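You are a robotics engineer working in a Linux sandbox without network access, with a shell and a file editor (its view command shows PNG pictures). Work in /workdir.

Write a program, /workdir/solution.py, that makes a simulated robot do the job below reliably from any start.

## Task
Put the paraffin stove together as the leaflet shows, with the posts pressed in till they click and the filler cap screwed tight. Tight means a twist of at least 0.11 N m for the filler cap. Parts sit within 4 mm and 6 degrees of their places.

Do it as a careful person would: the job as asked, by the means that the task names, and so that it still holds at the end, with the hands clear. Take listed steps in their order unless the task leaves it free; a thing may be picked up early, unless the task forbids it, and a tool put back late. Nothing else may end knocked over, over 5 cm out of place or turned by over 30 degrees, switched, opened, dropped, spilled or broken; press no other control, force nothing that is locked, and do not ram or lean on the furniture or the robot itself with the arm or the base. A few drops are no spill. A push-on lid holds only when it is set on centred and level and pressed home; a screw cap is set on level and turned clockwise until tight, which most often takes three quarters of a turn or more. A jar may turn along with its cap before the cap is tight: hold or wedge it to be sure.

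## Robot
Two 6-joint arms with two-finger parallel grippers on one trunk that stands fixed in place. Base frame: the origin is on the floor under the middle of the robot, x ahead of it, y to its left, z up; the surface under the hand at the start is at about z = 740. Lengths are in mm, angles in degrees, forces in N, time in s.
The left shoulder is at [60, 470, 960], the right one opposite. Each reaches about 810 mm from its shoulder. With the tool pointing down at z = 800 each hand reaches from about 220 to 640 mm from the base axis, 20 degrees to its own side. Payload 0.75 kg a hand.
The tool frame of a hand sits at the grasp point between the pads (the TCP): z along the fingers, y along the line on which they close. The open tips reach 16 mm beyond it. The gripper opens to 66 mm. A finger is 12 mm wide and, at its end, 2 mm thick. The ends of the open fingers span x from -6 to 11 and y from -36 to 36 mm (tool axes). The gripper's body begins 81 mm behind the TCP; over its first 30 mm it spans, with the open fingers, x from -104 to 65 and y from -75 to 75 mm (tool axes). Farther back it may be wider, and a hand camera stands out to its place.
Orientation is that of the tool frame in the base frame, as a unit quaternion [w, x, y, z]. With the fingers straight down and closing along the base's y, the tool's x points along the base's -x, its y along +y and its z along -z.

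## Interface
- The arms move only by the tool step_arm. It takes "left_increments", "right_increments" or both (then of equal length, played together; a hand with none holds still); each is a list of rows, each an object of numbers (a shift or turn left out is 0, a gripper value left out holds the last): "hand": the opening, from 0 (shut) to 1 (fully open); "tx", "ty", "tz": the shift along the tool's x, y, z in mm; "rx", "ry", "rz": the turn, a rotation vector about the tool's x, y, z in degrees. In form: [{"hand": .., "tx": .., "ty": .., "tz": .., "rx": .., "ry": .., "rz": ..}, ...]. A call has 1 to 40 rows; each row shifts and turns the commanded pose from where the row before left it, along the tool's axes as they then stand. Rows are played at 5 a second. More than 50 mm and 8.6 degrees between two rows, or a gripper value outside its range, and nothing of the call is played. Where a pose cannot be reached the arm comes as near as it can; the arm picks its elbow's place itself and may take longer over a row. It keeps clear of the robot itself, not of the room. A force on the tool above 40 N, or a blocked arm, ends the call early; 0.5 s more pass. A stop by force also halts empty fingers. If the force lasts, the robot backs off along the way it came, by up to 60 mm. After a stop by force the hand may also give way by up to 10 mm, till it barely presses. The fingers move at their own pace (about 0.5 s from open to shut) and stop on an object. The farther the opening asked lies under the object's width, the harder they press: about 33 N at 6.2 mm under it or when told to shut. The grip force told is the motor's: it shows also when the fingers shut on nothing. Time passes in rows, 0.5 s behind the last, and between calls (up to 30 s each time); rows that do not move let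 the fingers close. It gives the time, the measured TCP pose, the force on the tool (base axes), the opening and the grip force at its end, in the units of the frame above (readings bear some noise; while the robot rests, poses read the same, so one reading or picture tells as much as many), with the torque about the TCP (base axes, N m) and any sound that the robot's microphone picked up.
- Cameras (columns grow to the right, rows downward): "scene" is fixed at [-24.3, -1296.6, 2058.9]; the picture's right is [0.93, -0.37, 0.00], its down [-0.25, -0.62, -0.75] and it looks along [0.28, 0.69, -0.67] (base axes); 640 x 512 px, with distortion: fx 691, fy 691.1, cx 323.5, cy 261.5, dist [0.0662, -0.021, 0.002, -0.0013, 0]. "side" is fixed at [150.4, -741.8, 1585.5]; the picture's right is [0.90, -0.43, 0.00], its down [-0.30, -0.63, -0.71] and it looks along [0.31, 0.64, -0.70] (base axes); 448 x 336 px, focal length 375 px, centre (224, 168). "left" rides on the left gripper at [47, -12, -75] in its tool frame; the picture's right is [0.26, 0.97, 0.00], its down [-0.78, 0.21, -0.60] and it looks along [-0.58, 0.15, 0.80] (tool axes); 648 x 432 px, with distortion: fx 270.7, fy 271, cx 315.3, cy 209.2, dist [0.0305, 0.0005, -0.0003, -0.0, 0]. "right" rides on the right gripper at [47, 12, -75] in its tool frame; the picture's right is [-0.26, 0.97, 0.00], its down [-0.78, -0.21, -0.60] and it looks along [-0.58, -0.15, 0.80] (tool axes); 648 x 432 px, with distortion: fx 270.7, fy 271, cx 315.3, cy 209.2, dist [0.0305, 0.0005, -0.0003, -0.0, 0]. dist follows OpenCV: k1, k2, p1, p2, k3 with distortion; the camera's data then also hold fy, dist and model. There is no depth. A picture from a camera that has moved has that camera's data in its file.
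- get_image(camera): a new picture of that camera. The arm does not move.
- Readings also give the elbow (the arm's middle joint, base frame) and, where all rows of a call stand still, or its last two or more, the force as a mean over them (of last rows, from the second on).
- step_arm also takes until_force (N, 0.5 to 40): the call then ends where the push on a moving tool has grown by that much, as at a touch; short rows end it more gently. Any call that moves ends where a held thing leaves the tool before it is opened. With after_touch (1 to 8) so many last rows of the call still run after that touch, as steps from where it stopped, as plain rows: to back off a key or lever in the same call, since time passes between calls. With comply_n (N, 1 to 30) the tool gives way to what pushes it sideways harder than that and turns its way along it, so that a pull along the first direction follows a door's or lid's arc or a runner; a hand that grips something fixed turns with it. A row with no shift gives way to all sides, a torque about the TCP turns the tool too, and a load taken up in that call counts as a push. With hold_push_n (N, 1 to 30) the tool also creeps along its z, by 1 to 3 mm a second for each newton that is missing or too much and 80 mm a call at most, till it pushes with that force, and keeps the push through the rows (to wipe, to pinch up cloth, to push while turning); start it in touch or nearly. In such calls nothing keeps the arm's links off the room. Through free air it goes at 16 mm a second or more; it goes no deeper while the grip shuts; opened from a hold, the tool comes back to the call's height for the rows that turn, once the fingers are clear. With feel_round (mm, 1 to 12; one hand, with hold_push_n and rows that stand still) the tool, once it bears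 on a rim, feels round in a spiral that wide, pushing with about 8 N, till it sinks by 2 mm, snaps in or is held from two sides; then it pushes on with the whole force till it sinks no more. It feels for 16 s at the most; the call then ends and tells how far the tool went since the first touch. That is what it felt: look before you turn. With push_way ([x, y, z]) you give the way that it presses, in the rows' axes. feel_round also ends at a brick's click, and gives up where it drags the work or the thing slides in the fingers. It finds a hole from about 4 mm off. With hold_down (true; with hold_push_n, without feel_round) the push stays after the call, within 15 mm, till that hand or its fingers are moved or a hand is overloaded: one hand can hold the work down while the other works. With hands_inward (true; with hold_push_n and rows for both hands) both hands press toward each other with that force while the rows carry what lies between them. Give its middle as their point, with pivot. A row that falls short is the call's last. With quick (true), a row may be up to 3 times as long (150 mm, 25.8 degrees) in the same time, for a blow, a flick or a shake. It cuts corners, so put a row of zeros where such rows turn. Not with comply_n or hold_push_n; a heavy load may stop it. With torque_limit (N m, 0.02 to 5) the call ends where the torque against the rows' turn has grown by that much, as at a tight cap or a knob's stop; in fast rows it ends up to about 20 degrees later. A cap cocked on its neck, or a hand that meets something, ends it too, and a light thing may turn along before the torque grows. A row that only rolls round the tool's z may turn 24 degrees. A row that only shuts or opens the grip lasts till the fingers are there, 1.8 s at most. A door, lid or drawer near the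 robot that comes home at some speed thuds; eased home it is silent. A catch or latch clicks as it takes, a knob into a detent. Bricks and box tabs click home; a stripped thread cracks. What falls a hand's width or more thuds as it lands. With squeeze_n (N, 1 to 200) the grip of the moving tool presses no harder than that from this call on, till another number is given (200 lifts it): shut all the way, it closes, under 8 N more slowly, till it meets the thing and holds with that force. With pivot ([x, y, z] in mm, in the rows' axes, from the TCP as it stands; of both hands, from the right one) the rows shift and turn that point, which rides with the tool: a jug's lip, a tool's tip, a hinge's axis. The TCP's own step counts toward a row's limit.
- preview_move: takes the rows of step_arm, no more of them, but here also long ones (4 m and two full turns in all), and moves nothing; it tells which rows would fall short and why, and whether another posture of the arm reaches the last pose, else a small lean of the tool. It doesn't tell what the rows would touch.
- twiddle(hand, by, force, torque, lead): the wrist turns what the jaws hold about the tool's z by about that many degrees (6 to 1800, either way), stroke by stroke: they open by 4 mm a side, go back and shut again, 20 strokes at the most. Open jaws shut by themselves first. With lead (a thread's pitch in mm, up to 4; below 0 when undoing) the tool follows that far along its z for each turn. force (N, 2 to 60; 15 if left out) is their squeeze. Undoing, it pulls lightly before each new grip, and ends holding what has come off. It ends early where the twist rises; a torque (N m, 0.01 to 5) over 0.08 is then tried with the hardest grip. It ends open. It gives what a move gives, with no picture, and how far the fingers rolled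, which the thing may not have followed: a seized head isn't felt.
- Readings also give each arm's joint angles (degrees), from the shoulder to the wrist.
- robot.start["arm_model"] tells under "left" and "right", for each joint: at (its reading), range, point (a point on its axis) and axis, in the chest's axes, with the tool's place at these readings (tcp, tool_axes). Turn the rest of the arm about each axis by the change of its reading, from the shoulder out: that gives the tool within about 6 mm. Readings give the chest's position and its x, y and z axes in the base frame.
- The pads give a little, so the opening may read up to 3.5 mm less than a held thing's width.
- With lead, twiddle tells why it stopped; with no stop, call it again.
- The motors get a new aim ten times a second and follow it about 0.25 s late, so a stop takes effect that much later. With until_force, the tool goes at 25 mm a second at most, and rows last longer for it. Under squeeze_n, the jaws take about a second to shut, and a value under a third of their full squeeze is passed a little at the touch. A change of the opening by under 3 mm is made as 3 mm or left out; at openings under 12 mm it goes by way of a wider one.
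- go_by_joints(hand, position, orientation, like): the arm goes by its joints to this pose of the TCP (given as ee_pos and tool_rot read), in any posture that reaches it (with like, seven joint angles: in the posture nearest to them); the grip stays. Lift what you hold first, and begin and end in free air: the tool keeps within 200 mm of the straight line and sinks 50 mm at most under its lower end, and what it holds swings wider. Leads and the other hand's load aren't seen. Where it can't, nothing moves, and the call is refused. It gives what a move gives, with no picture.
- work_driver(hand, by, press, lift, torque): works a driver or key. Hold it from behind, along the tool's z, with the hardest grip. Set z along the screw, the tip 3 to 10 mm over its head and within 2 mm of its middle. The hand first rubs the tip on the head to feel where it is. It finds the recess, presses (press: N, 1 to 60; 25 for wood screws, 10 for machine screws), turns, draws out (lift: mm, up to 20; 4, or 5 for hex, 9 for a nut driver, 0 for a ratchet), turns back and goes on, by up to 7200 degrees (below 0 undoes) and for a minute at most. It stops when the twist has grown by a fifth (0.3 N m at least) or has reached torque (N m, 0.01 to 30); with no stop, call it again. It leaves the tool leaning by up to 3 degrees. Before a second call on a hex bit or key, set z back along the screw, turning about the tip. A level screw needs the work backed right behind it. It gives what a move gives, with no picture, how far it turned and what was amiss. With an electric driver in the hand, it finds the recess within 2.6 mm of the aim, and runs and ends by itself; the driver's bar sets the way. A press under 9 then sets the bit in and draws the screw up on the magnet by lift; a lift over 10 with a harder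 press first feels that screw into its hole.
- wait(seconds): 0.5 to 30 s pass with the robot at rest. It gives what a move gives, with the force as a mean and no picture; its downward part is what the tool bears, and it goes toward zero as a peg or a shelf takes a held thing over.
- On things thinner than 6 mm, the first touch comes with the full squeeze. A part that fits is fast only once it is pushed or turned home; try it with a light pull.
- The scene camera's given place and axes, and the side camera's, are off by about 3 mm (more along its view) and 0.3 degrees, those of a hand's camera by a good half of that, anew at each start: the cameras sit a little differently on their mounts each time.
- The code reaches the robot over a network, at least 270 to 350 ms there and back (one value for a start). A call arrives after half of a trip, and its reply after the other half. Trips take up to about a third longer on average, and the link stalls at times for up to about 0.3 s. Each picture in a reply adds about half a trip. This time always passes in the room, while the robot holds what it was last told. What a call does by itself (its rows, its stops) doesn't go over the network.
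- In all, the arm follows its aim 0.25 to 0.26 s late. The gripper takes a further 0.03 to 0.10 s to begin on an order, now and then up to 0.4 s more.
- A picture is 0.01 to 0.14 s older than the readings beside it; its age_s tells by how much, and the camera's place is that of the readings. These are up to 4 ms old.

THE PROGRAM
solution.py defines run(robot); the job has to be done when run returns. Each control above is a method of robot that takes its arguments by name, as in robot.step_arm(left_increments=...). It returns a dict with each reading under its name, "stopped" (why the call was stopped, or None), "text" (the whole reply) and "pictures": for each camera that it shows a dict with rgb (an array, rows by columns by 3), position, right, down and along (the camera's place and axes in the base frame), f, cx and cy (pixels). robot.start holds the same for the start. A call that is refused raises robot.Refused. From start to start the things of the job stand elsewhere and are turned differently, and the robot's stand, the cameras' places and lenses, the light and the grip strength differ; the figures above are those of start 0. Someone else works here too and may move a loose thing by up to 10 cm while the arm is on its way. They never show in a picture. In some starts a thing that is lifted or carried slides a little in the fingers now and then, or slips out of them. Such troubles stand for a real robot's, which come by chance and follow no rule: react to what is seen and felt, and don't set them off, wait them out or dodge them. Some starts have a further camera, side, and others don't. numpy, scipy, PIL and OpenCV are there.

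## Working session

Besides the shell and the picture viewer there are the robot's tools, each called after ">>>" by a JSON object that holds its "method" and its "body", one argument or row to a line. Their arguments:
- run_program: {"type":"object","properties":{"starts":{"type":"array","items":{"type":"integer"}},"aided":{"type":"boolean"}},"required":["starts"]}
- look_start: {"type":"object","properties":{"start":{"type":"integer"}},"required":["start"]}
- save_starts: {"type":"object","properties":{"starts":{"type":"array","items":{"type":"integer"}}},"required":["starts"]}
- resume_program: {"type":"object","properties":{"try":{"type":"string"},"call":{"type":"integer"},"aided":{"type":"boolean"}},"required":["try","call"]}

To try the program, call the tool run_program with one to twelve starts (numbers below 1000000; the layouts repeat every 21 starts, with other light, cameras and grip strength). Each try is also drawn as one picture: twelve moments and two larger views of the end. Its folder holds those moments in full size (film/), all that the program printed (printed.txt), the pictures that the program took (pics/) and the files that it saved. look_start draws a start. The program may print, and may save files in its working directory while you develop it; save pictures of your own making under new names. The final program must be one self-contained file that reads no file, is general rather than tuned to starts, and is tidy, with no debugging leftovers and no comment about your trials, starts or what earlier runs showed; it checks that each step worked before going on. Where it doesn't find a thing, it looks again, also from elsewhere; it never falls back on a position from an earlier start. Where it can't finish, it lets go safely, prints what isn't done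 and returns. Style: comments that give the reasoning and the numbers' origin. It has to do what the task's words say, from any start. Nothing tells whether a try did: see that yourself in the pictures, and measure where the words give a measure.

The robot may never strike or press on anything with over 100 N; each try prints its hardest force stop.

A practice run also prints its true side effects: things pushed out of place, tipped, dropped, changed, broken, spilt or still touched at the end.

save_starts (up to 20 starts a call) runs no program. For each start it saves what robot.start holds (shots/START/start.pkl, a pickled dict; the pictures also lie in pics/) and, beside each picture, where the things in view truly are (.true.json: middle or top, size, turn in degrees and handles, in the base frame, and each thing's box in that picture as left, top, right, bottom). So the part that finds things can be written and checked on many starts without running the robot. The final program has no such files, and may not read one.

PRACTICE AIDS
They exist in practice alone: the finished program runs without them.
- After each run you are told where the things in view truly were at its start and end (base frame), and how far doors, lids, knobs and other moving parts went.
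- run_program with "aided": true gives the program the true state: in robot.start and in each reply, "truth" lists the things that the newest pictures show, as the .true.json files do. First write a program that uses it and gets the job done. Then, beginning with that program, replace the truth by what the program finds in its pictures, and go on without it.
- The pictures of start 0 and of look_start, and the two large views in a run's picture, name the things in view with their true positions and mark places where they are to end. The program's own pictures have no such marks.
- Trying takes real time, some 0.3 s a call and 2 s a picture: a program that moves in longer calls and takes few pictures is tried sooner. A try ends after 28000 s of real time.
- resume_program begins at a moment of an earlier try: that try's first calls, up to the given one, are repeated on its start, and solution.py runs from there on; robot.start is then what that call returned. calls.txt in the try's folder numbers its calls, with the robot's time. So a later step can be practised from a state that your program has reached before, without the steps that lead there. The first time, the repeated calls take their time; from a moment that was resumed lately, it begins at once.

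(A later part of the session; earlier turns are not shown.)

```bash
cd /workdir; cat src/e_vision.py src/f_bench.py
```

```text
# ---------------------------------------------------------------- seeing

# Each material's looks, taken from pictures of it: mean and spread of log brightness, of log
# red/green and of log green/blue, all against the table in the same picture.
LOOKS = {
    TABLE: ((-0.15, 0, 0), (0.28, 0.03, 0.04)),
    GREEN: ((-0.65, -0.55, 0.08), (0.4, 0.19, 0.08)),
    BLACK: ((-1.1, -0.05, -0.13), (0.27, 0.05, 0.08)),
    BRASS: ((-0.45, 0.12, 0.52), (0.35, 0.07, 0.17)),
    RED: ((-0.65, 0.88, -0.09), (0.35, 0.24, 0.11)),
    WHITE: ((0.14, -0.06, -0.13), (0.2, 0.03, 0.045)),
    WOOD: ((-0.7, 0.25, 0.08), (0.25, 0.05, 0.05)),
    SHINY: ((-0.8, 0, 0.1), (0.42, 0.25, 0.3)),
    RIM: ((0.0, -0.1, -0.15), (0.28, 0.05, 0.08)),
    MESH: ((-0.5, -0.02, -0.01), (0.28, 0.07, 0.06)),
}
# A finger (x, distance from its pad, z in the tool frame) and the gripper's body with the camera.
FINGER = np.array([(-3, 0, 16.5), (8.5, 0, 16.5), (8.5, 3, 16.5), (-3, 3, 16.5),
                   (-30, 0, -55), (24, 0, -55), (24, 34, -55), (-30, 34, -55)])
CARRIER = np.array([(x, y, z) for x in (-30, 24) for y in (14, 52) for z in (-36, -70)])
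BODY = np.array([(x, y, z) for x in (-104, 75) for y in (-75, 75) for z in (-55, -200)])


def sample(image, pixels):
    pixels = np.asarray(pixels, np.float32)
    return cv2.remap(image, pixels.reshape(len(pixels), -1, 2), None, cv2.INTER_LINEAR,
                     borderMode=cv2.BORDER_REPLICATE).reshape(pixels.shape[:-1] + image.shape[2:])


def camera_pose(picture):
    pose = shift(*picture['position'])
    pose[:3, :3] = Rotation.from_matrix(np.c_[picture['right'], picture['down'], picture['along']]).as_matrix()
    return pose


class View:
    """A hand camera's picture, with what is needed to compare shapes with it."""

    def __init__(self, picture, arm, other):
        self.arm, self.q = arm, arm.q
        self.focal = np.array([picture['f'], picture.get('fy', picture['f'])])
        self.centre = np.array([picture['cx'], picture['cy']])
        self.distortion = np.array(picture.get('dist', np.zeros(5)), float)
        self.image = cv2.GaussianBlur(picture['rgb'].astype(np.float32), (0, 0), 0.5)
        self.free = np.zeros(self.image.shape[:2], np.float32)
        self.free[2:-2, 2:-2] = 1
        for hand in (arm, other):
            for side in (-1, 1):
                for corners in (FINGER, CARRIER):
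                    self.hide(hand.pose(), (corners + (0, hand.opening / 2, 0)) * (1, side, 1))
        self.hide(other.pose(), BODY)
        self.free = cv2.erode(self.free, np.ones((5, 5)))

        red, green, blue = cv2.split(np.log(self.image + 10))
        light = (red + green + blue) / 3
        self.colour = np.dstack([light, red - green, green - blue])
        # The tan table is the yardstick for exposure and colour cast.
        tan = (np.abs(red - green - 0.15) < 0.15) & (np.abs(green - blue - 0.27) < 0.17) & (light > 4.4) & (self.free > 0)
        table = np.median(self.colour[tan], axis=0) if tan.sum() > 500 else (5.1, 0.15, 0.27)
        self.colour -= np.float32(table)
        self.maps = {}

    def hide(self, pose, corners):
        """Blank out a convex body."""
        corners = apply(inv(self.pose()) @ pose, corners)
        points = (corners[:, None, None] + (corners[:, None] - corners[:, None, None])
                  * np.linspace(0, 1, 12)[:, None]).reshape(-1, 3)
        points = points[points[:, 2] > 0.35 * norm(points, axis=1)]
        if len(points):
            cv2.fillConvexPoly(self.free, cv2.convexHull(np.int32(self.project(points).round())), 0)

    def pose(self, x=None):
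        x = self.arm.belief.x if x is None else x
        return self.arm.pose(x, self.q) @ self.arm.mount @ to_pose(x[self.arm.mount_errors])

    def project(self, points):
        flat = points[..., :2] / np.maximum(points[..., 2:], 1)
        x, y = flat[..., 0], flat[..., 1]
        k1, k2, p1, p2, k3 = self.distortion
        r = np.minimum(x * x + y * y, 3)
        grow = 1 + r * (k1 + r * (k2 + r * k3))
        return np.stack([x * grow + 2 * p1 * x * y + p2 * (r + 2 * x * x),
                         y * grow + 2 * p2 * x * y + p1 * (r + 2 * y * y)], -1) * self.focal + self.centre

    def likeness(self, material):
        """For each pixel, from 0 to 1, how well it could show this material."""
        if material not in self.maps:
            mean, spread = np.float32(LOOKS[material])
            off = np.square((self.colour - mean) / spread).sum(2)
            self.maps[material] = 1 / (1 + np.square(off / 7))
        return self.maps[material]

    def distinct(self, material):
        """Where this material shows and the table does not. Perforated steel mirrors the table, and
        is told from it by its holes: brightness that changes in every direction."""
        if material not in (MESH, RIM):
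            return self.likeness(material) * (1 - self.likeness(TABLE)) * self.free
        down, right = np.gradient(self.colour[..., 0])
        a, b, c = (cv2.GaussianBlur(part, (0, 0), 2.5) for part in (right * right, down * down, right * down))
        grain = np.sqrt(np.maximum((a + b) / 2 - np.hypot((a - b) / 2, c), 0))
        return np.clip((grain - 0.01) / 0.02, 0, 1) * self.likeness(MESH) * self.free


class Edges:
    """The edge points that a shape shows at a pose in the camera's frame, among other things."""

    def __init__(self, view, shape, pose, others=(), step=3.0, masked=True):
        eye = inv(pose)[:3, 3]
        points, tangents = shape.outline(eye, step * norm(eye - shape.middle) / view.focal[0])
        seen = apply(pose, points)
        pixels = view.project(seen)
        keep = ((sample(view.free, pixels) > 0.99) | (not masked)) & (seen[:, 2] > 20)
        self.share = keep.mean()
        points, seen, pixels, tangents = points[keep], seen[keep], pixels[keep], tangents[keep] @ pose[:3, :3].T
        distance = norm(seen, axis=1)
        across = np.cross(seen, tangents)
        across /= norm(across, axis=1)[:, None] + 1e-9
        # One ray a little to either side tells what the edge parts, and whether it is hidden.
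        rays = np.vstack([seen / distance[:, None] + side * 0.6 / view.focal[0] * across for side in (-1, 1)])
        depth, material = shape.cast(eye, rays @ pose[:3, :3])
        own = np.isfinite(depth)
        for other, other_pose in others:
            other_depth, other_material = other.cast(inv(other_pose)[:3, 3], rays @ other_pose[:3, :3])
            nearer = other_depth < depth
            depth[nearer], material[nearer], own[nearer] = other_depth[nearer], other_material[nearer], False
        behind = np.minimum(depth.reshape(2, -1) - distance, 99)
        material, own = material.reshape(2, -1), own.reshape(2, -1)
        # A ray that grazes a round side enters it well before the outline's own point.
        graze = np.where(behind.max(0) > 4, 2 + np.sqrt(shape.radius * distance / view.focal[0] * 1.5), 3)
        keep = ((behind.min(0) > -graze) & ((np.abs(behind) < graze) & own).any(0)
                & ((material[0] != material[1]) | (behind.max(0) > 6)))
        along = view.project(seen + 0.1 * tangents) - pixels
        normals = np.c_[-along[:, 1], along[:, 0]] / (norm(along, axis=1)[:, None] + 1e-9)
        normals *= np.sign(((view.project(seen + across) - pixels) * normals).sum(1))[:, None]
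        # The nearer side comes first, and normals point away from it.
        flip = np.where(material[0] != material[1], np.where(np.abs(behind[0] - behind[1]) > 4, behind[1] < behind[0],
                                                             material[1] < material[0]), behind[1] < behind[0])
        self.points, self.pixels = points[keep], pixels[keep]
        self.normals = np.where(flip[:, None], -normals, normals)[keep]
        self.material = np.where(flip, material[::-1], material)[:, keep]
        self.own = np.where(flip, own[::-1], own)[:, keep]

    def slopes(self, view, pose):
        """How many pixels each point moves along its normal for a small change of the pose."""
        moved = [view.project(apply(pose @ to_pose(1e-2 * unit), self.points)) for unit in np.eye(6)]
        return (((np.array(moved) - self.pixels) * self.normals).sum(2) * 1e2).T

    def candidates(self, view, reach):
        """The six likeliest edges along each normal: how far off they lie, and their worth (0 to 1)."""
        steps = np.arange(-reach - 2, reach + 2.1, 0.5)
        line = self.pixels[:, None] + steps[:, None] * self.normals[:, None]
        beside = 1.2 * self.normals[:, None, ::-1] * (1, -1)
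        colour = sum(sample(view.image, line + k * beside) for k in (-1, 0, 1)) / 3
        jump = norm(colour[:, 5:-1] - colour[:, 1:-5], axis=2)
        before, here, after = jump[:, :-2], jump[:, 1:-1], jump[:, 2:]
        contrast = here / (colour[:, 4:-4].mean(2) + 40)
        worth = contrast ** 2 / (contrast ** 2 + 0.12 ** 2) * (here > before) * (here >= after)
        for side, sign in enumerate((-1, 1)):
            for material in np.unique(self.material[side]):
                rows = self.material[side] == material
                # Colours bleed across an edge, so they are read both near it and farther off.
                like = np.maximum(*(sample(view.likeness(material), line[rows, 4:-4] + sign * away * self.normals[rows, None])
                                    for away in (1.5, 3)))
                # What lies behind a body is less certain than the body itself.
                worth[rows] *= np.where(self.own[side, rows, None], 0.1 + 0.9 * like, 0.5 + 0.5 * like)
        worth *= sample(view.free, line[:, 4:-4]) > 0.5
        offsets = steps[4:-4] + 0.25 * np.clip((before - after) / np.minimum(before - 2 * here + after, -1e-6), -1, 1)
        best = np.argsort(-worth * (1 - 0.3 * np.abs(offsets) / reach), axis=1)[:, :6]
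        return np.take_along_axis(offsets, best, 1), np.take_along_axis(worth, best, 1)


def match(view, shape, pose, prior, others, guess=None):
    """Fit a shape's edges to the picture, near a pose with this covariance. Gives a score from 0 to 1,
    the number of edge points, the change of the pose and the information that the edges hold on it."""
    random = np.random.default_rng(0)
    change = np.zeros(6) if guess is None else guess
    stiffness, score, information = inv(prior), 0.0, np.zeros((6, 6))
    for again in range(4):
        now = pose @ to_pose(change)
        edges = Edges(view, shape, now, others)
        if len(edges.points) < 12:
            return 0.0, 0, change, np.zeros((6, 6))
        # Steps are taken in the frame of the pose as it now stands; this turns them into changes.
        into = np.array([to_six(to_pose(change) @ to_pose(1e-2 * unit)) - change for unit in np.eye(6)]).T * 1e2
        slopes = edges.slopes(view, now) @ inv(into)
        # Search widely by drawing poses, but no farther than the edges' slopes hold (about 7 pixels).
        cov = inv(stiffness + slopes.T @ slopes / len(slopes) / (7.0, 3.0, 1.5, 1.5)[again] ** 2)
        spread = np.sqrt(np.einsum('ij,jk,ik->i', slopes, cov, slopes))
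        offsets, worth = edges.candidates(view, int(np.clip(3 * np.percentile(spread, 90), 4, 24)))
        step, few = np.zeros(6), slice(None, None, 1 + len(slopes) // 250)
        while True:
            width = np.sqrt(np.trace(slopes @ cov @ slopes.T) / len(slopes))
            if width < 0.7:
                break
            draws = np.vstack([step, step + random.standard_normal((500, 6)) @ np.linalg.cholesky(cov).T])
            miss = np.float32(draws @ slopes[few].T)[:, :, None] - np.float32(offsets[few])
            fit = (np.float32(worth[few]) / (1 + np.square(miss / np.float32(0.6 + 0.4 * width)))).max(2).mean(1)
            merit = 100 * fit - 0.5 * (((change + draws) @ stiffness) * (change + draws)).sum(1)
            best = draws[np.argsort(-merit)[:20]]
            step, cov = best[:5].mean(0), 0.5 * np.cov(best.T) + 0.2 * cov
        # Least squares on the nearest edges. Blur makes each kind of edge lie a little off; that
        # offset is fitted along and left out again.
        kinds = np.unique(edges.material[0] * 16 + edges.material[1], return_inverse=True)[1]
        full = np.c_[slopes, np.eye(kinds.max() + 1)[kinds]]
        step = np.r_[step, np.zeros(kinds.max() + 1)]
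        held = np.eye(len(step)) / 0.35 ** 2
        held[:6, :6] = stiffness
        for width in (1.2, 0.9, 0.7, 0.6, 0.6):
            miss = offsets - (full @ step)[:, None]
            weights = worth / (1 + (miss / width) ** 2) ** 2
            pick = np.arange(len(full)), weights.argmax(1)
            # Neighbouring points err alike, so that many count for no more than 100 of 0.5 pixels each.
            weight = weights[pick] * min(1, 100 / len(full)) / 0.5 ** 2
            normal = full.T * weight @ full + held
            step += np.linalg.solve(normal, full.T @ (weight * miss[pick]) - held @ (step + np.pad(change, (0, len(step) - 6))))
        change = change + step[:6]
        # In a busy patch edges are met anywhere, so what is met 3 pixels aside is taken off.
        on, before, behind = ((worth / (1 + (offsets - (full @ step)[:, None] + aside) ** 2)).max(1).mean() for aside in (0, -3, 3))
        score = on - (before + behind) / 2
        information = inv(inv(normal)[:6, :6]) - stiffness
        if np.sqrt(np.mean((slopes @ step[:6]) ** 2)) < 0.8:
            break
    return score, len(full), change, information


def best_turn(view, shape, pose, angles):
    """The pose turned about its own axis to where the most edges meet."""
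    def merit(angle):
        edges = Edges(view, shape, pose @ turn('z', angle))
        if not len(edges.points):
            return 0
        offsets, worth = edges.candidates(view, 3)
        return ((worth / (1 + (offsets / 1.5) ** 2)).max(1) - 0.2).sum()

    return pose @ turn('z', max(angles, key=merit))


def search(view, shape, floor, reach):
    """Likely poses of a shape that stands on a plane (in the camera's frame), within reach of its
    origin, best first. This goes by colour alone: the body's just inside its edges, not so outside."""
    maps = np.zeros((len(LOOKS),) + view.free.shape, np.float32)
    for material in {piece[0] for piece in shape.lathes + shape.boxes} - {SHINY}:
        maps[material] = cv2.GaussianBlur(view.distinct(material), (0, 0), 1.5)
    anything = maps.max(0) > 0.5
    height, width = view.free.shape
    cell = 70.0
    fine = np.linspace(-0.45, 0.45, 10) * cell
    moves = np.array([(a, b, 0) for a in fine for b in fine])
    cells = np.arange(-round(reach / cell), round(reach / cell) + 1) * cell
    found = []
    for x, y in ((x, y) for x in cells for y in cells if np.hypot(x, y) < reach + cell / 2):
        here = floor @ shift(x, y)
        middle = apply(here, shape.middle)
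        size = view.focal[0] * (shape.bound + cell / 2) / max(middle[2], 1)
        (left, top), (right, bottom) = np.int32([view.project(middle) - size, view.project(middle) + size]).clip(0)
        if middle[2] < 60 or norm(middle) > 600 or anything[top:bottom, left:right].sum() < 60:
            continue
        for yaw in range(0, 180, 12) if shape.boxes else (0,):
            pose = here @ turn('z', yaw)
            edges = Edges(view, shape, pose, step=9, masked=False)
            telling = (edges.material[0] != edges.material[1]) & (edges.material[0] != SHINY) & (edges.material[1] != MESH)
            if telling.sum() < 6:
                continue
            pixels = view.project(apply(pose, edges.points[telling]) + (moves @ floor[:3, :3].T)[:, None])
            like = []
            for side in (-2.5, 5):
                u, v = np.int32(pixels + side * edges.normals[telling] + 0.5).transpose(2, 0, 1)
                u, v = u.clip(0, width - 1), v.clip(0, height - 1)
                like.append(maps[edges.material[0, telling], v, u])
            shown = view.free[v, u]
            merit = ((like[0] - like[1]) * shown).sum(1) / (shown.sum(1) + 0.3 * telling.sum() + 1)
            found.append((merit.max(), here @ shift(*moves[merit.argmax()]) @ turn('z', yaw)))
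    return sorted(found, key=lambda entry: -entry[0])
# ---------------------------------------------------------------- the bench: looking and getting about

TABLE_HEIGHT = 740.0
STANDING = np.array([10, 10, 0.3, 0.1, 0.1, 10])
# True matches score 0.25 to 0.6, false ones mostly under 0.1.
SEEN, FOUND = 0.16, 0.2
# More evidence than a chance match of a few points gives.
PROOF = 3.0


class Bench:
    """Both arms and all things, with the means to find things and to keep clear of them."""

    def __init__(self, robot):
        self.robot, self.belief = robot, Belief()
        self.left, self.right = (Arm(robot, self.belief, name) for name in ('left', 'right'))
        self.left.pair = self.right.pair = self.left, self.right
        self.table = Thing(self.belief, 'table')
        self.table.put(None, shift(z=TABLE_HEIGHT), (0, 0, 2, 0.1, 0.1, 0))
        self.things = []
        self.tank = self.new('tank', TANK, 360)

    def new(self, name, shape, period=0):
        self.things.append(Thing(self.belief, name, shape, period))
        return self.things[-1]

    def known(self, but=()):
        return [thing for thing in self.things if thing.is_known() and thing not in but]

    def other(self, arm):
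        return self.right if arm is self.left else self.left

    def photo(self, arm):
        picture = self.robot.get_image(camera=arm.name)['pictures'][arm.name]
        arm.read_camera(camera_pose(picture))
        return View(picture, arm, self.other(arm))

    def compare(self, view, thing, guess=None):
        """Match a thing near where it is believed to be: score, number of points, and what Belief.learn takes."""
        index = view.arm.depends() | set(view.arm.mount_errors) | thing.depends()
        pose, slopes, prior = self.belief.linearise(lambda x: inv(view.pose(x)) @ thing.pose(x), index)
        prior = prior + np.diag([0.1, 0.1, 0.1, 0.03, 0.03, 0.03]) ** 2
        others = [(other.shape, inv(view.pose()) @ other.pose()) for other in self.known([thing])]
        score, count, change, information = match(view, thing.shape, pose, prior, others,
                                                  None if guess is None else to_six(inv(pose) @ guess))
        return score, count, (slopes, prior, change, information)

    def track(self, view, thing, guess=None):
        """Learn from a picture, if it shows the thing within 4.5 sigmas of the belief. Gives the evidence:
        above zero only then, and the weightier either way the more edges should have shown."""
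        score, count, (slopes, prior, change, information) = self.compare(view, thing, guess)
        evidence = min(count, 100) * (score - 0.1)
        if score < SEEN or change @ inv(prior) @ change > 4.5 ** 2:
            return min(evidence, 0)
        self.belief.learn(slopes, prior, change, information)
        return evidence

    def sight(self, views, thing, nudge):
        """Whether a thing shows where it is believed to be, or within a nudge (sigmas) of there. A fit can
        stick at wrong edges, so wide searches that start from either view may outbid the close one."""
        best = PROOF, self.belief.x, self.belief.cov
        _, x, cov = best
        for share, order, weight in ((0.15, 1, 1.0), (1, 1, 0.8), (1, -1, 0.8))[:len(views) + 1]:
            self.belief.x, self.belief.cov = x.copy(), cov.copy()
            self.belief.loosen(thing.index, np.multiply(nudge, share))
            evidence = weight * sum(self.track(view, each) for each in (thing, *thing.marks) for view in views[::order])
            log('   evidence', thing.name, share, order, round(evidence, 1), 'best', round(best[0], 1)) if (evidence < 10 if share < 1 else evidence > best[0]) else 0
            if evidence > best[0]:
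                best = evidence, self.belief.x, self.belief.cov
        evidence, self.belief.x, self.belief.cov = best
        return evidence > PROOF

    def is_vacant(self, thing, pose):
        """Whether a find at this pose leaves room for all that is known."""
        inner = thing.shape.radius * (0.4 if thing.shape.boxes else 0.9)
        ring = apply(pose, [polar(radius, angle) for radius in (0, inner / 2, inner) for angle in range(0, 360, 45)])
        return all(other.shape.gap(apply(inv(other.pose()), ring)).min() > 0
                   for other in self.known([thing, self.left.held, self.right.held]))

    def spot(self, view, thing, around, reach, spread=1.0):
        """Search the table round a place. Gives the score and the pose (camera frame) of the best find."""
        floor = inv(view.pose()) @ self.table.pose() @ shift(around[0], around[1])
        core = thing.with_marks().core()
        others = [(other.shape, inv(view.pose()) @ other.pose()) for other in self.known([thing])]
        prior = np.diag([8, 8, 1.5 * spread, 0.4 * spread, 0.4 * spread, 8]) ** 2
        best = 0.0, None
        finds = [pose for merit, pose in search(view, core, floor, reach) if merit > 0.15 and self.is_vacant(thing, view.pose() @ pose)]
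        for pose in finds[:4]:
            score, _, change, _ = match(view, core, pose, prior, others)
            # A corner alone fits anywhere, so what is mostly out of sight counts for less.
            score *= min(1, 0.3 + Edges(view, core, pose).share)
            if score > best[0]:
                best = score, pose @ to_pose(change)
        return best

    def stand(self, view, thing, pose, spread=1.0):
        """Believe that a thing stands on the table about where it was spotted."""
        if thing.period and thing.parent:
            # Of its like turns, a thing that was pushed aside has the one nearest to its last.
            last = bearing((inv(view.pose() @ pose) @ thing.pose())[:, 0])
            pose = best_turn(view, thing.with_marks(), pose, last + np.arange(-60, 60, 2.5))
        elif thing.period:
            pose = best_turn(view, thing.shape, pose, np.arange(0, thing.period, 2.5))
        on_table = inv(self.table.pose()) @ view.pose() @ pose
        thing.put(self.table, shift(*on_table[:2, 3]) @ turn('z', bearing(on_table[:, 0])), STANDING * (spread, spread, 1, 1, 1, 1))
        thing.lost = self.track(view, thing, guess=pose) <= PROOF
        return not thing.lost

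    # -- calibration

    def viewpoint(self, arm, target, heading, lean, distance, roll=0.0, row=14.0):
        """A tool pose whose camera has the target so far ahead, so many degrees in from the tool's z:
        between and before the fingers."""
        pose = pointing((0, 0, 0), heading, lean, roll)
        ray = np.array([-np.sin(np.radians(row)), 0.07 * arm.side, np.cos(np.radians(row))])
        return shift(*(target - apply(pose, arm.mount[:3, 3] + distance * ray / norm(ray)))) @ pose

    def sight_tank(self, view):
        """While an arm's errors are still large, the tank is searched for round where it should show."""
        score, pose = self.spot(view, self.tank, self.tank.pose()[:2, 3], 120, spread=8)
        if score < FOUND:
            return None
        believed = inv(pose) @ inv(view.pose()) @ self.tank.pose()
        pose = pose @ turn('z', bearing(believed[:, 0]))
        return pose if self.track(view, self.tank, guess=pose) > PROOF else None

    def refit(self, sightings):
        """The first fits were linearised far from the truth, so they are done again from here."""
        self.tank.put(self.table, self.tank.relative(), STANDING)
        self.belief.fade(self.table.index, (0, 0, 2, 0.1, 0.1, 0))
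        for arm in (self.left, self.right):
            offsets = self.belief.x[arm.errors[:6]]
            self.belief.fade(arm.errors, ARM_SIGMAS)
            self.belief.fade(arm.mount_errors, MOUNT_SIGMAS)
            self.belief.x[arm.errors[:6]] = offsets
        for view, pose in sightings:
            self.belief.fade(view.arm.slack, SLACK_SIGMAS)
            self.track(view, self.tank, guess=pose)
        for arm in (self.left, self.right):
            self.belief.fade(arm.slack, SLACK_SIGMAS)

    def home(self, arm):
        place = (330, 340 * arm.side, 1040)
        return pointing(place, arm.heading(place), 15)

    def calibrate(self):
        """Learn each arm's errors from views of the tank in many postures, high ones first."""
        for arm in sorted((self.left, self.right), key=lambda arm: abs(arm.reading[1, 3])):
            arm.jump(self.home(arm))
        sightings = []
        for arm in (self.left, self.right):
            for place in ((480, 0), (480, 200 * arm.side), (330, 100 * arm.side), (620, 100 * arm.side)):
                if not self.tank.lost:
                    break
                arm.move(self.viewpoint(arm, np.r_[place, TABLE_HEIGHT + 90], arm.heading(place), 20, 320, row=20))
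                view = self.photo(arm)
                score, pose = self.spot(view, self.tank, place, 350, spread=8)
                if score > FOUND and self.stand(view, self.tank, pose, spread=6):
                    sightings.append((view, inv(view.pose()) @ self.tank.pose()))
                else:
                    self.tank.parent = None
            if self.tank.lost:
                raise Trouble('the tank was not found')
            for swing, lean, roll, distance in ((5, 25, 0, 310), (20, 12, 40, 280), (-20, 12, -40, 280), (-22, 42, 30, 240),
                                                (22, 42, -30, 240), (0, 48, 0, 210), (0, 25, 0, 210)):
                target = apply(self.tank.pose(), (0, 0, DECK))
                poses = (self.viewpoint(arm, target, arm.heading(target) + swing, lean + more, distance, roll, 18) for more in range(0, 25, 4))
                pose = next(filter(arm.can_reach, poses), None)
                if pose is not None:
                    arm.move(pose)
                    view = self.photo(arm)
                    pose = self.sight_tank(view)
                    sightings += [] if pose is None else [(view, pose)]
            arm.move(self.home(arm))
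            if sum(view.arm is arm for view, _ in sightings) < 3:
                raise Trouble(f'the {arm.name} camera did not see the tank often enough')
        self.refit(sightings)
```

```bash
cd /workdir; cat src/g_hands.py
```

```text
# ---------------------------------------------------------------- finding, planning, taking and setting down

log = print  # dev
BACK = 55.0
# How far (sigmas) a thing may sit off the planned grip or slide in it, may have been nudged on the
# table, and may move as it is let go.
HELD = np.array([2.0, 0.7, 2.0, 1.5, 3.0, 1.5])
SLID = np.array([6, 0.8, 6, 4, 8, 3])
NUDGED = np.array([6, 6, 0, 0, 0, 3])
DROPPED = np.array([5, 5, 8, 4, 4, 4])


class Part(NamedTuple):
    """How to handle a part. Heights are those of its foot over its seat."""
    grips: list      # tool poses in the part's frame
    opening: float   # of the fingers on the way in
    width: float     # between the shut fingers
    squeeze: float
    release: float   # opening to let go
    hover: float     # high enough to come in from the side
    entry: float     # where it begins to be guided
    play: float      # how far off it may be there
    watch: float     # from how far the other hand looks on; 0 if it need not
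    stop: float = -3.0
    push: float = 0.0
    deep: bool = False   # the fingers feel their way down, to get all the hold that there is
    tips: bool = False   # it tips in the grip before a snag can be felt


class Hands(Bench):
    """Handles things."""

    # -- keeping clear

    def clearance(self, arm, pose, opening=None, ignore=(), load=True):
        """How far the hand at this pose, with what it holds, keeps from all else (up to 40 mm)."""
        fingers = apply(pose, finger_points(arm.opening if opening is None else opening))
        rest = apply(pose, arm.body)
        if arm.held and load:
            # What is held by its edge may sag by 5 degrees.
            held = apply(pose @ arm.held.relative(), arm.held.shape.points())
            held[:, 2] -= 0.09 * norm(held[:, :2] - pose[:2, 3], axis=1)
            rest = np.vstack([rest, held])
        points = np.vstack([fingers, rest])
        least = min(40.0, (rest if self.table in ignore else points)[:, 2].min() - self.table.pose()[2, 3])
        # The robot's own platform ends at x = 190 and z = 835; on it each arm has a round foot.
        least = min(least, np.maximum(points[:, 0] - 190, points[:, 2] - 835).min() - 5,
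                    norm(points[:, :2] - arm.base[:2, 3], axis=1).min() - 110)
        for thing in self.known([arm.held]):
            local = apply(inv(thing.pose()), rest if thing in ignore else points)
            near = (norm(local[:, :2], axis=1) < thing.shape.radius + least) & (local[:, 2] < thing.shape.top + least)
            if near.any():
                least = min(least, thing.shape.gap(local[near]).min())
        if self.other(arm) in ignore:
            return least
        # The other hand's points lie farther apart, hence the allowance.
        return min(least, self.other(arm).outside().query(points, distance_upper_bound=70)[0].min() - 20)

    def raised(self, arm, pose, height):
        """The pose lifted to this height, and drawn in as far as the arm's reach asks."""
        pose = shift(z=height - pose[2, 3]) @ pose
        back = shift(*polar(-10, arm.heading(pose[:3, 3])))
        for _ in range(15):
            if arm.solve(pose)[2] < 22:
                pose = back @ pose
        return pose

    def free_way(self, arm, goal, opening, margin):
        """Poses that lead to the goal, straight or else over everything. The way has to keep the margin,
        except near its ends, where there may be less room."""
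        start = arm.pose()
        ends = [(pose[:3, 3], self.clearance(arm, pose, opening)) for pose in (start, goal)]

        def is_clear(pose):
            need = min([margin] + [room - 3 + margin * norm(pose[:3, 3] - place) / 80 for place, room in ends])
            return self.clearance(arm, pose, opening) >= need

        heights = np.arange(max(start[2, 3], goal[2, 3]), 1200, 30)
        ways = [[goal]] + [[self.raised(arm, start, height), self.raised(arm, goal, height), goal] for height in heights]
        return next((way for way in ways if all(is_clear(arm.pose(q=q)) for q in arm.route(way, 25))), None)

    def travel(self, arm, goal, width=None, first=True):
        """Go to a pose. If there is no way, the other hand makes room."""
        if not arm.anchored:
            arm.jump(arm.pose())
        opening = max(arm.opening, width or 0)
        way = self.free_way(arm, goal, opening, 20)
        if not way and first:
            log('making room for', arm.name)
            self.travel(self.other(arm), self.home(self.other(arm)), first=False)
            way = self.free_way(arm, goal, opening, 20)
        way = way or self.free_way(arm, goal, opening, 6)
        if not way:
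            raise Trouble(f'the {arm.name} hand has no free way')
        arm.move(*way, width=width)

    def ease(self, arm, poses, opening, ignore=()):
        """How well the arm can work at the first pose, coming by the others: the room round the hand,
        less a little for a stretched elbow, a straight wrist and rolled joints."""
        if not all(arm.can_reach(pose) for pose in poses):
            return -np.inf
        q = arm.solve(poses[0])
        strain = 0.12 * max(0, 65 - q[2]) + 0.2 * max(0, 28 - q[4]) + 0.04 * abs(q[3]) + 0.02 * abs(q[5])
        return min(12, *(self.clearance(arm, pose, opening, ignore, load=False) for pose in poses)) - strain

    def best_beside(self, arm, options, opening, taken, ignore=()):
        """Of several (cost, pose), the best pose that keeps away from the points that the other hand takes."""
        taken, hand = cKDTree(taken), np.vstack([arm.body, finger_points(opening)])

        def merit(option):
            cost, pose = option
            room = taken.query(apply(pose, hand))[0].min() - 50
            return min(self.ease(arm, [pose], opening, (self.other(arm), *ignore)), room) - cost

        return max(options, key=merit)[1]

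    def hidden(self, eye, points):
        """The share of these points that the stove hides from an eye."""
        distance = norm(points - eye, axis=1)
        rays = (points - eye) / distance[:, None]
        depths = [thing.shape.cast(apply(inv(thing.pose()), eye), rays @ thing.pose()[:3, :3])[0]
                  for thing in self.known() if thing is self.tank or (thing.parent is self.tank and thing.shape.radius > 40)]
        return np.mean(np.min(depths, axis=0) < distance)

    def watch(self, arm, thing, part, seat, put):
        """Put a hand where its camera has a good view of the other hand setting a part down."""
        # The tank has to stay in the picture too.
        target = np.minimum(apply(seat.pose(), (0, 0, part.entry + 20)), (np.inf, np.inf, TABLE_HEIGHT + 145))
        busy = np.vstack([apply(put, np.vstack([self.other(arm).body, finger_points(part.opening)])),
                          apply(seat.pose(), thing.shape.points())])
        taken = np.vstack([busy + (0, 0, z) for z in np.linspace(max(part.stop, 0), part.hover + 20, 4)])
        options = [(0.03 * more + 0.02 * abs(swing), self.viewpoint(arm, target, arm.heading(target) + swing, lean, part.watch + more, row=20))
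                   for more in (0, 30, 60, 100) for lean in (50, 42, 34, 26) for swing in (0, -12, 12, -24, 24, -36, 36)]
        here = arm.pose()
        seen = apply(inv(here), target) - arm.mount[:3, 3]
        if norm(seen) < part.watch + 100 and seen @ turn('y', -20)[:3, 2] > 0.95 * norm(seen):
            options.append((0.03 * (norm(seen) - part.watch) - 4, here))
        wanted = apply(shift(z=part.hover) @ seat.pose(), lattice((-12, -12, 0), (12, 12, thing.shape.top), 40))
        options = [(cost + 12 * self.hidden(apply(pose, arm.mount[:3, 3]), wanted), pose) for cost, pose in options if arm.can_reach(pose)]
        pose = self.best_beside(arm, options, OPEN, taken)
        if pose is not here:
            self.travel(arm, pose, width=OPEN)

    # -- finding

    def find_in(self, views, thing, around, reach):
        """Search pictures for a thing, and take the best find."""
        score, pose, view = max((self.spot(view, thing, around, reach) + (view,) for view in views), key=lambda entry: entry[0])
        if score > FOUND and self.stand(view, thing, pose):
            for other in views:
                if other is not view:
                    self.track(other, thing)
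        return thing.is_known()

    def overview(self, arm, place, swing=0):
        target = np.r_[place[:2], TABLE_HEIGHT]
        poses = (self.viewpoint(arm, target, arm.heading(target) + swing, lean, 370, row=24) for lean in range(0, 50, 5))
        pose = next(filter(arm.can_reach, poses), None)
        if pose is None:
            return []
        self.travel(arm, pose, width=OPEN)
        return [self.photo(arm)]

    def survey(self, arm, things):
        """Find the things on one arm's side of the table, the large ones first."""
        views = [view for x, y in ((340, 90), (370, 320), (600, 400), (600, 220))
                 for view in self.overview(arm, (x, y * arm.side))]
        for thing in sorted(things, key=lambda thing: -thing.shape.radius):
            self.find_in(views, thing, (480, 250 * arm.side), 420)

    def find(self, thing):
        """Search for a lost thing: from several sides where it was last, then over the whole table."""
        places = [(x, y) for x in (330, 470, 610) for y in (-400, -240, -80, 80, 240, 400)]
        for arm in (self.left, self.right):
            arm.move(self.raised(arm, arm.pose(), max(arm.pose()[2, 3], 1040)), speed=24)
            self.travel(arm, self.home(arm))
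        if thing.parent:
            last = thing.pose()[:2, 3]
            places = [last] * 3 + sorted(places, key=lambda place: norm(place - last))
        for index, place in enumerate(places):
            arm = self.left if place[1] > 0 else self.right
            arm = self.other(arm) if arm.held else arm
            views = self.overview(arm, place, (0, 25, -25)[index % 3])
            if views and self.find_in(views, thing, place, 220):
                return
        raise Trouble(f'the {thing.name} was not found')

    def lose(self, thing):
        thing.put(self.table, inv(self.table.pose()) @ thing.pose(), np.zeros(6))
        thing.lost = True

    def confirm(self, views, thing, nudge):
        if not self.sight(views, thing, nudge):
            self.lose(thing)
            raise Trouble(f'the {thing.name} is not where it should be')

    # -- taking and setting down

    def best_turn(self, arm, base, period, grip, opening, back, ignore=()):
        """Of the like ways to hold a thing that has this period, the ease and tool pose of the best."""
        poses = [base @ turn('z', angle) @ grip for angle in np.arange(0, 360, period or 10)]
        return max(((self.ease(arm, [pose, shift(z=40) @ pose, pose @ shift(z=-back)], opening, ignore), pose) for pose in poses),
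                   key=lambda entry: entry[0])

    def plan(self, arm, thing, part, seat):
        """The arm and grip that suit both ends best, with the tool's poses for taking and setting down."""
        for arm in (arm, self.other(arm)):
            options, ignore, rise = [], [thing, self.table, self.other(arm)], shift(z=max(part.stop, 0))
            for grip in part.grips:
                first, take = self.best_turn(arm, thing.pose(), thing.period, grip, part.opening, BACK, ignore)
                second, put = self.best_turn(arm, rise @ seat.pose(), thing.period, grip, part.release, 0, ignore)
                options.append((min(first, second) + 0.2 * (first + second), take, inv(rise) @ put))
            merit, take, put = max(options, key=lambda option: option[0])
            log('plan', thing.name, arm.name, round(merit, 1), 180 - tilt(take).round(), arm.solve(take).round(), arm.solve(put).round())
            if merit > -10:
                return arm, take, put
        raise Trouble(f'there is no way to handle the {thing.name}')

    def take(self, arm, thing, part, grip):
        """Look at a thing from just behind, close in on it, and lift it if the fingers find its width."""
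        self.travel(arm, thing.pose() @ grip @ shift(z=-BACK), width=part.opening)
        views = [self.photo(arm)]
        if thing.parent is self.table:
            self.confirm(views, thing, NUDGED)
        else:
            self.confirm(views, thing.parent, NUDGED)
            self.confirm(views, thing, DROPPED / 3)
        pose = thing.pose() @ grip
        if part.deep:
            arm.move(shift(z=12) @ pose, speed=20)
            arm.settle(shift(z=12) @ pose, 1.5)
            self.touch(arm, pose[:3, 3])
            # Fingers that shut fast while they bear on something dig in.
            arm.relax()
            arm.grip(0, squeeze_n=7)
        else:
            arm.move(pose, speed=24)
            arm.settle(pose, 2.5)
        arm.grip(0, squeeze_n=part.squeeze)
        log('grasp', to_six(inv(pose) @ arm.pose())[:3], 'opening', arm.opening, self.scores(2))
        if not max(part.width - 4, 0.5) < arm.opening < part.width + 3:
            arm.relax(part.opening)
            arm.move(pose @ shift(z=-BACK))
            raise Trouble(f'the fingers missed the {thing.name}')
        # The fingers centre the thing between them and line it up with their faces.
        local = inv(arm.pose()) @ thing.pose()
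        thing.put(arm, np.eye(4), HELD, inv(to_pose(to_six(local @ grip) * (0, 1, 0, 1, 0, 1))) @ local)
        arm.held, arm.least_opening = thing, max(arm.opening - 3, 0.3 * arm.opening)
        arm.move(shift(z=50) @ arm.pose(), speed=14)
        if part.tips:
            # How it hangs has to be known before it is carried over anything.
            self.sight([self.photo(arm)], thing, SLID)
            log('hangs', self.belief.x[thing.index], self.scores(2))

    def aim(self, arm, seat, height, near):
        """The tool pose that brings what it holds so high over a seat, turned most like a given pose."""
        thing = arm.held
        yaw = bearing((inv(seat.pose()) @ near @ thing.relative())[:, 0])
        yaw -= wrap(yaw, thing.period) if thing.period else 0
        return seat.pose() @ turn('z', yaw) @ shift(z=height) @ inv(thing.relative())

    def offset(self, thing, seat):
        return (inv(seat.pose()) @ thing.pose())[:3, 3]

    def look(self, arm, part):
        """Pictures of the work, in which the tank has to be where it was."""
        views = [self.photo(eye) for eye in ([self.other(arm), arm] if part.watch else [arm])]
        self.confirm(views, self.tank, NUDGED / 2)
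        return views

    def measure(self, arm, part):
        seen = self.sight(self.look(arm, part), arm.held, SLID)
        log('held', arm.held.name, self.belief.x[arm.held.index], self.scores(4), to_six(self.tank.pose())[[0, 1, 5]])
        if not seen:
            raise Trouble(f'the {arm.held.name} does not show in the fingers')

    def lower(self, arm, part, seat):
        """Lower the held thing in steps, centred while it is above the entry, till it is down to the
        stop or meets resistance. Gives how high it is then."""
        thing, waits = arm.held, 0
        trace = []  # dev
        arm.move(self.aim(arm, seat, part.entry + 16, arm.pose()), speed=10)
        arm.sink(4)
        free_force = arm.force[2]
        for step in range(40):
            x, y, z = self.offset(thing, seat)
            trace.append(f'{x:.1f},{y:.1f},{z - part.entry:.1f}' + (f'/{arm.force[2] - free_force:.0f}' if arm.force[2] - free_force > 2 else ''))  # dev
            if z > part.entry + 2:
                free_force += 0.5 * np.clip(arm.force[2] - free_force, -2, 1)
            if z < part.stop + 1.5 or arm.force[2] - free_force > 4.5:
                break
            down = 3 if z > part.entry - 4 else np.clip(z - max(part.stop, 3), 3, 20)
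            if np.hypot(x, y) > part.play and part.entry < z < part.entry + 8 and waits < 6:
                down, waits = 0.7, waits + 1
            aside = seat.pose()[:2, :2] @ (x, y) * (-0.7 if z > part.entry - 1 else -0.4)
            if part.tips and 2.5 < z < part.entry - 1:
                # Circling lets it slip off a rim or a spigot's flat tip.
                down, aside = 2, aside + polar(1.5, 100 * step)[:2]
            arm.sink(down, arm.sideways(thing.pose()[:3, 3], aside))
        log('  lower', ' '.join(trace), 'z', round(z, 1), 'tilt', tilt(thing.pose()).round(1), arm.force)
        return z

    def touch(self, arm, point):
        """Sink toward a point, and past it, till the fingers meet something. Gives the force read before."""
        arm.sink(4)
        free_force = arm.force[2]
        for _ in range(14):
            if arm.force[2] - free_force > 3.5:
                break
            tcp = arm.pose()[:3, 3]
            arm.sink(np.clip(tcp[2] - point[2], 2, 4), arm.sideways(tcp, 0.6 * (point - tcp)[:2]))
        return free_force

    def bear_down(self, arm, point, force, done=lambda: False):
        """Press down by degrees, up to this reading, keeping the TCP over a point."""
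        for _ in range(20):
            if done() or arm.force[2] > force:
                return
            tcp = arm.pose()[:3, 3]
            log('   press', tcp - point, tilt(arm.pose()).round(1), arm.force, arm.heard.split())
            arm.press(4, tcp, arm.sideways(tcp, 0.5 * (point - tcp)[:2]))

    def set_down(self, arm, part, seat, put):
        self.travel(arm, self.aim(arm, seat, part.hover, put))
        if part.watch:
            self.watch(self.other(arm), arm.held, part, seat, put)
        self.measure(arm, part)
        if part.hover > part.entry + 40:
            arm.move(self.aim(arm, seat, part.hover, put))
            arm.move(self.aim(arm, seat, 36, put), speed=12)
            self.measure(arm, part)
        arm.heard = ''
        is_in = self.lower(arm, part, seat) < max(part.stop, 0) + (9 if part.push else 4)
        if part.tips:
            self.measure(arm, part)
            # It will drop home once its highest side is well past the entry.
            rise = arm.held.shape.radius * np.sin(np.radians(tilt(inv(seat.pose()) @ arm.held.pose())))
            is_in = self.offset(arm.held, seat)[2] + rise < part.entry - 3.5
            log('  highest side', self.offset(arm.held, seat), round(rise, 1))
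        if not is_in:
            arm.move(self.aim(arm, seat, part.hover, put), speed=12)
            raise Trouble(f'the {arm.held.name} did not go in')
        if part.push:
            self.bear_down(arm, self.aim(arm, seat, 0, put)[:3, 3], part.push, arm.has_clicked)
            log('pressed', arm.force, self.offset(arm.held, seat), arm.heard.split())

    def let_go(self, arm, part, seat):
        """Open and withdraw upward. What was let go above its seat is expected to slide down."""
        thing, arm.held = arm.held, None
        arm.relax(part.release)
        yaw = bearing((inv(seat.pose()) @ thing.pose())[:, 0])
        thing.put(seat.parent, seat.frame @ turn('z', yaw), (0.7, 0.7, 1, 0.5, 0.5, 1))
        arm.move(shift(z=45) @ arm.pose(), speed=16)

    def verify(self, arm, thing, part, seat):
        """The task allows 4 mm and 6 degrees; measuring takes about a quarter of that."""
        self.confirm(self.look(arm, part), thing, DROPPED)
        pose = inv(seat.pose()) @ thing.pose()
        log('check', thing.name, to_six(pose), self.scores(4))
        if norm(pose[:3, 3]) > 3 or tilt(pose) > 4.5 or (thing.period and abs(wrap(bearing(pose[:, 0]), thing.period)) > 4.5):
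            raise Trouble(f'the {thing.name} is not seated')

    def fit(self, arm, thing, part, seat):
        """Bring a part to its seat, from wherever an earlier attempt has left it."""
        for lost in (self.tank, thing.parent, thing):
            if lost in self.things and lost.lost:
                self.find(lost)
        if thing.parent in (self.left, self.right):
            arm = thing.parent
            put = self.best_turn(arm, shift(z=max(part.stop, 0)) @ seat.pose(), thing.period, inv(thing.relative()),
                                 part.release, 0, [self.other(arm)])[1]
        else:
            arm, take, put = self.plan(arm, thing, part, seat)
            if part.watch:
                self.watch(self.other(arm), thing, part, seat, put)
            self.take(arm, thing, part, inv(thing.pose()) @ take)
        self.set_down(arm, part, seat, put)
        self.let_go(arm, part, seat)
        self.verify(arm, thing, part, seat)

    def recover(self):
        """After a stop: see what is still in the hands, and lift them clear."""
        for arm in (self.left, self.right):
            if not arm.anchored:
                arm.read(self.robot.wait(seconds=1))
                if arm.held and arm.opening < arm.least_opening:
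                    self.lose(arm.held)
                    arm.held = None
                arm.jump(arm.pose())
                if not arm.held and arm.opening > 2:
                    arm.grip(min(arm.opening + 10, OPEN))
                arm.move(self.raised(arm, arm.pose(), arm.pose()[2, 3] + 30), speed=14)

    def persist(self, action, *arguments, attempts=6):
        for attempt in range(attempts):
            try:
                if attempt:
                    self.recover()
                return action(*arguments)
            except Trouble as trouble:
                if attempt + 1 == attempts:
                    raise
                print(f'Trying again, as {trouble}.')
```

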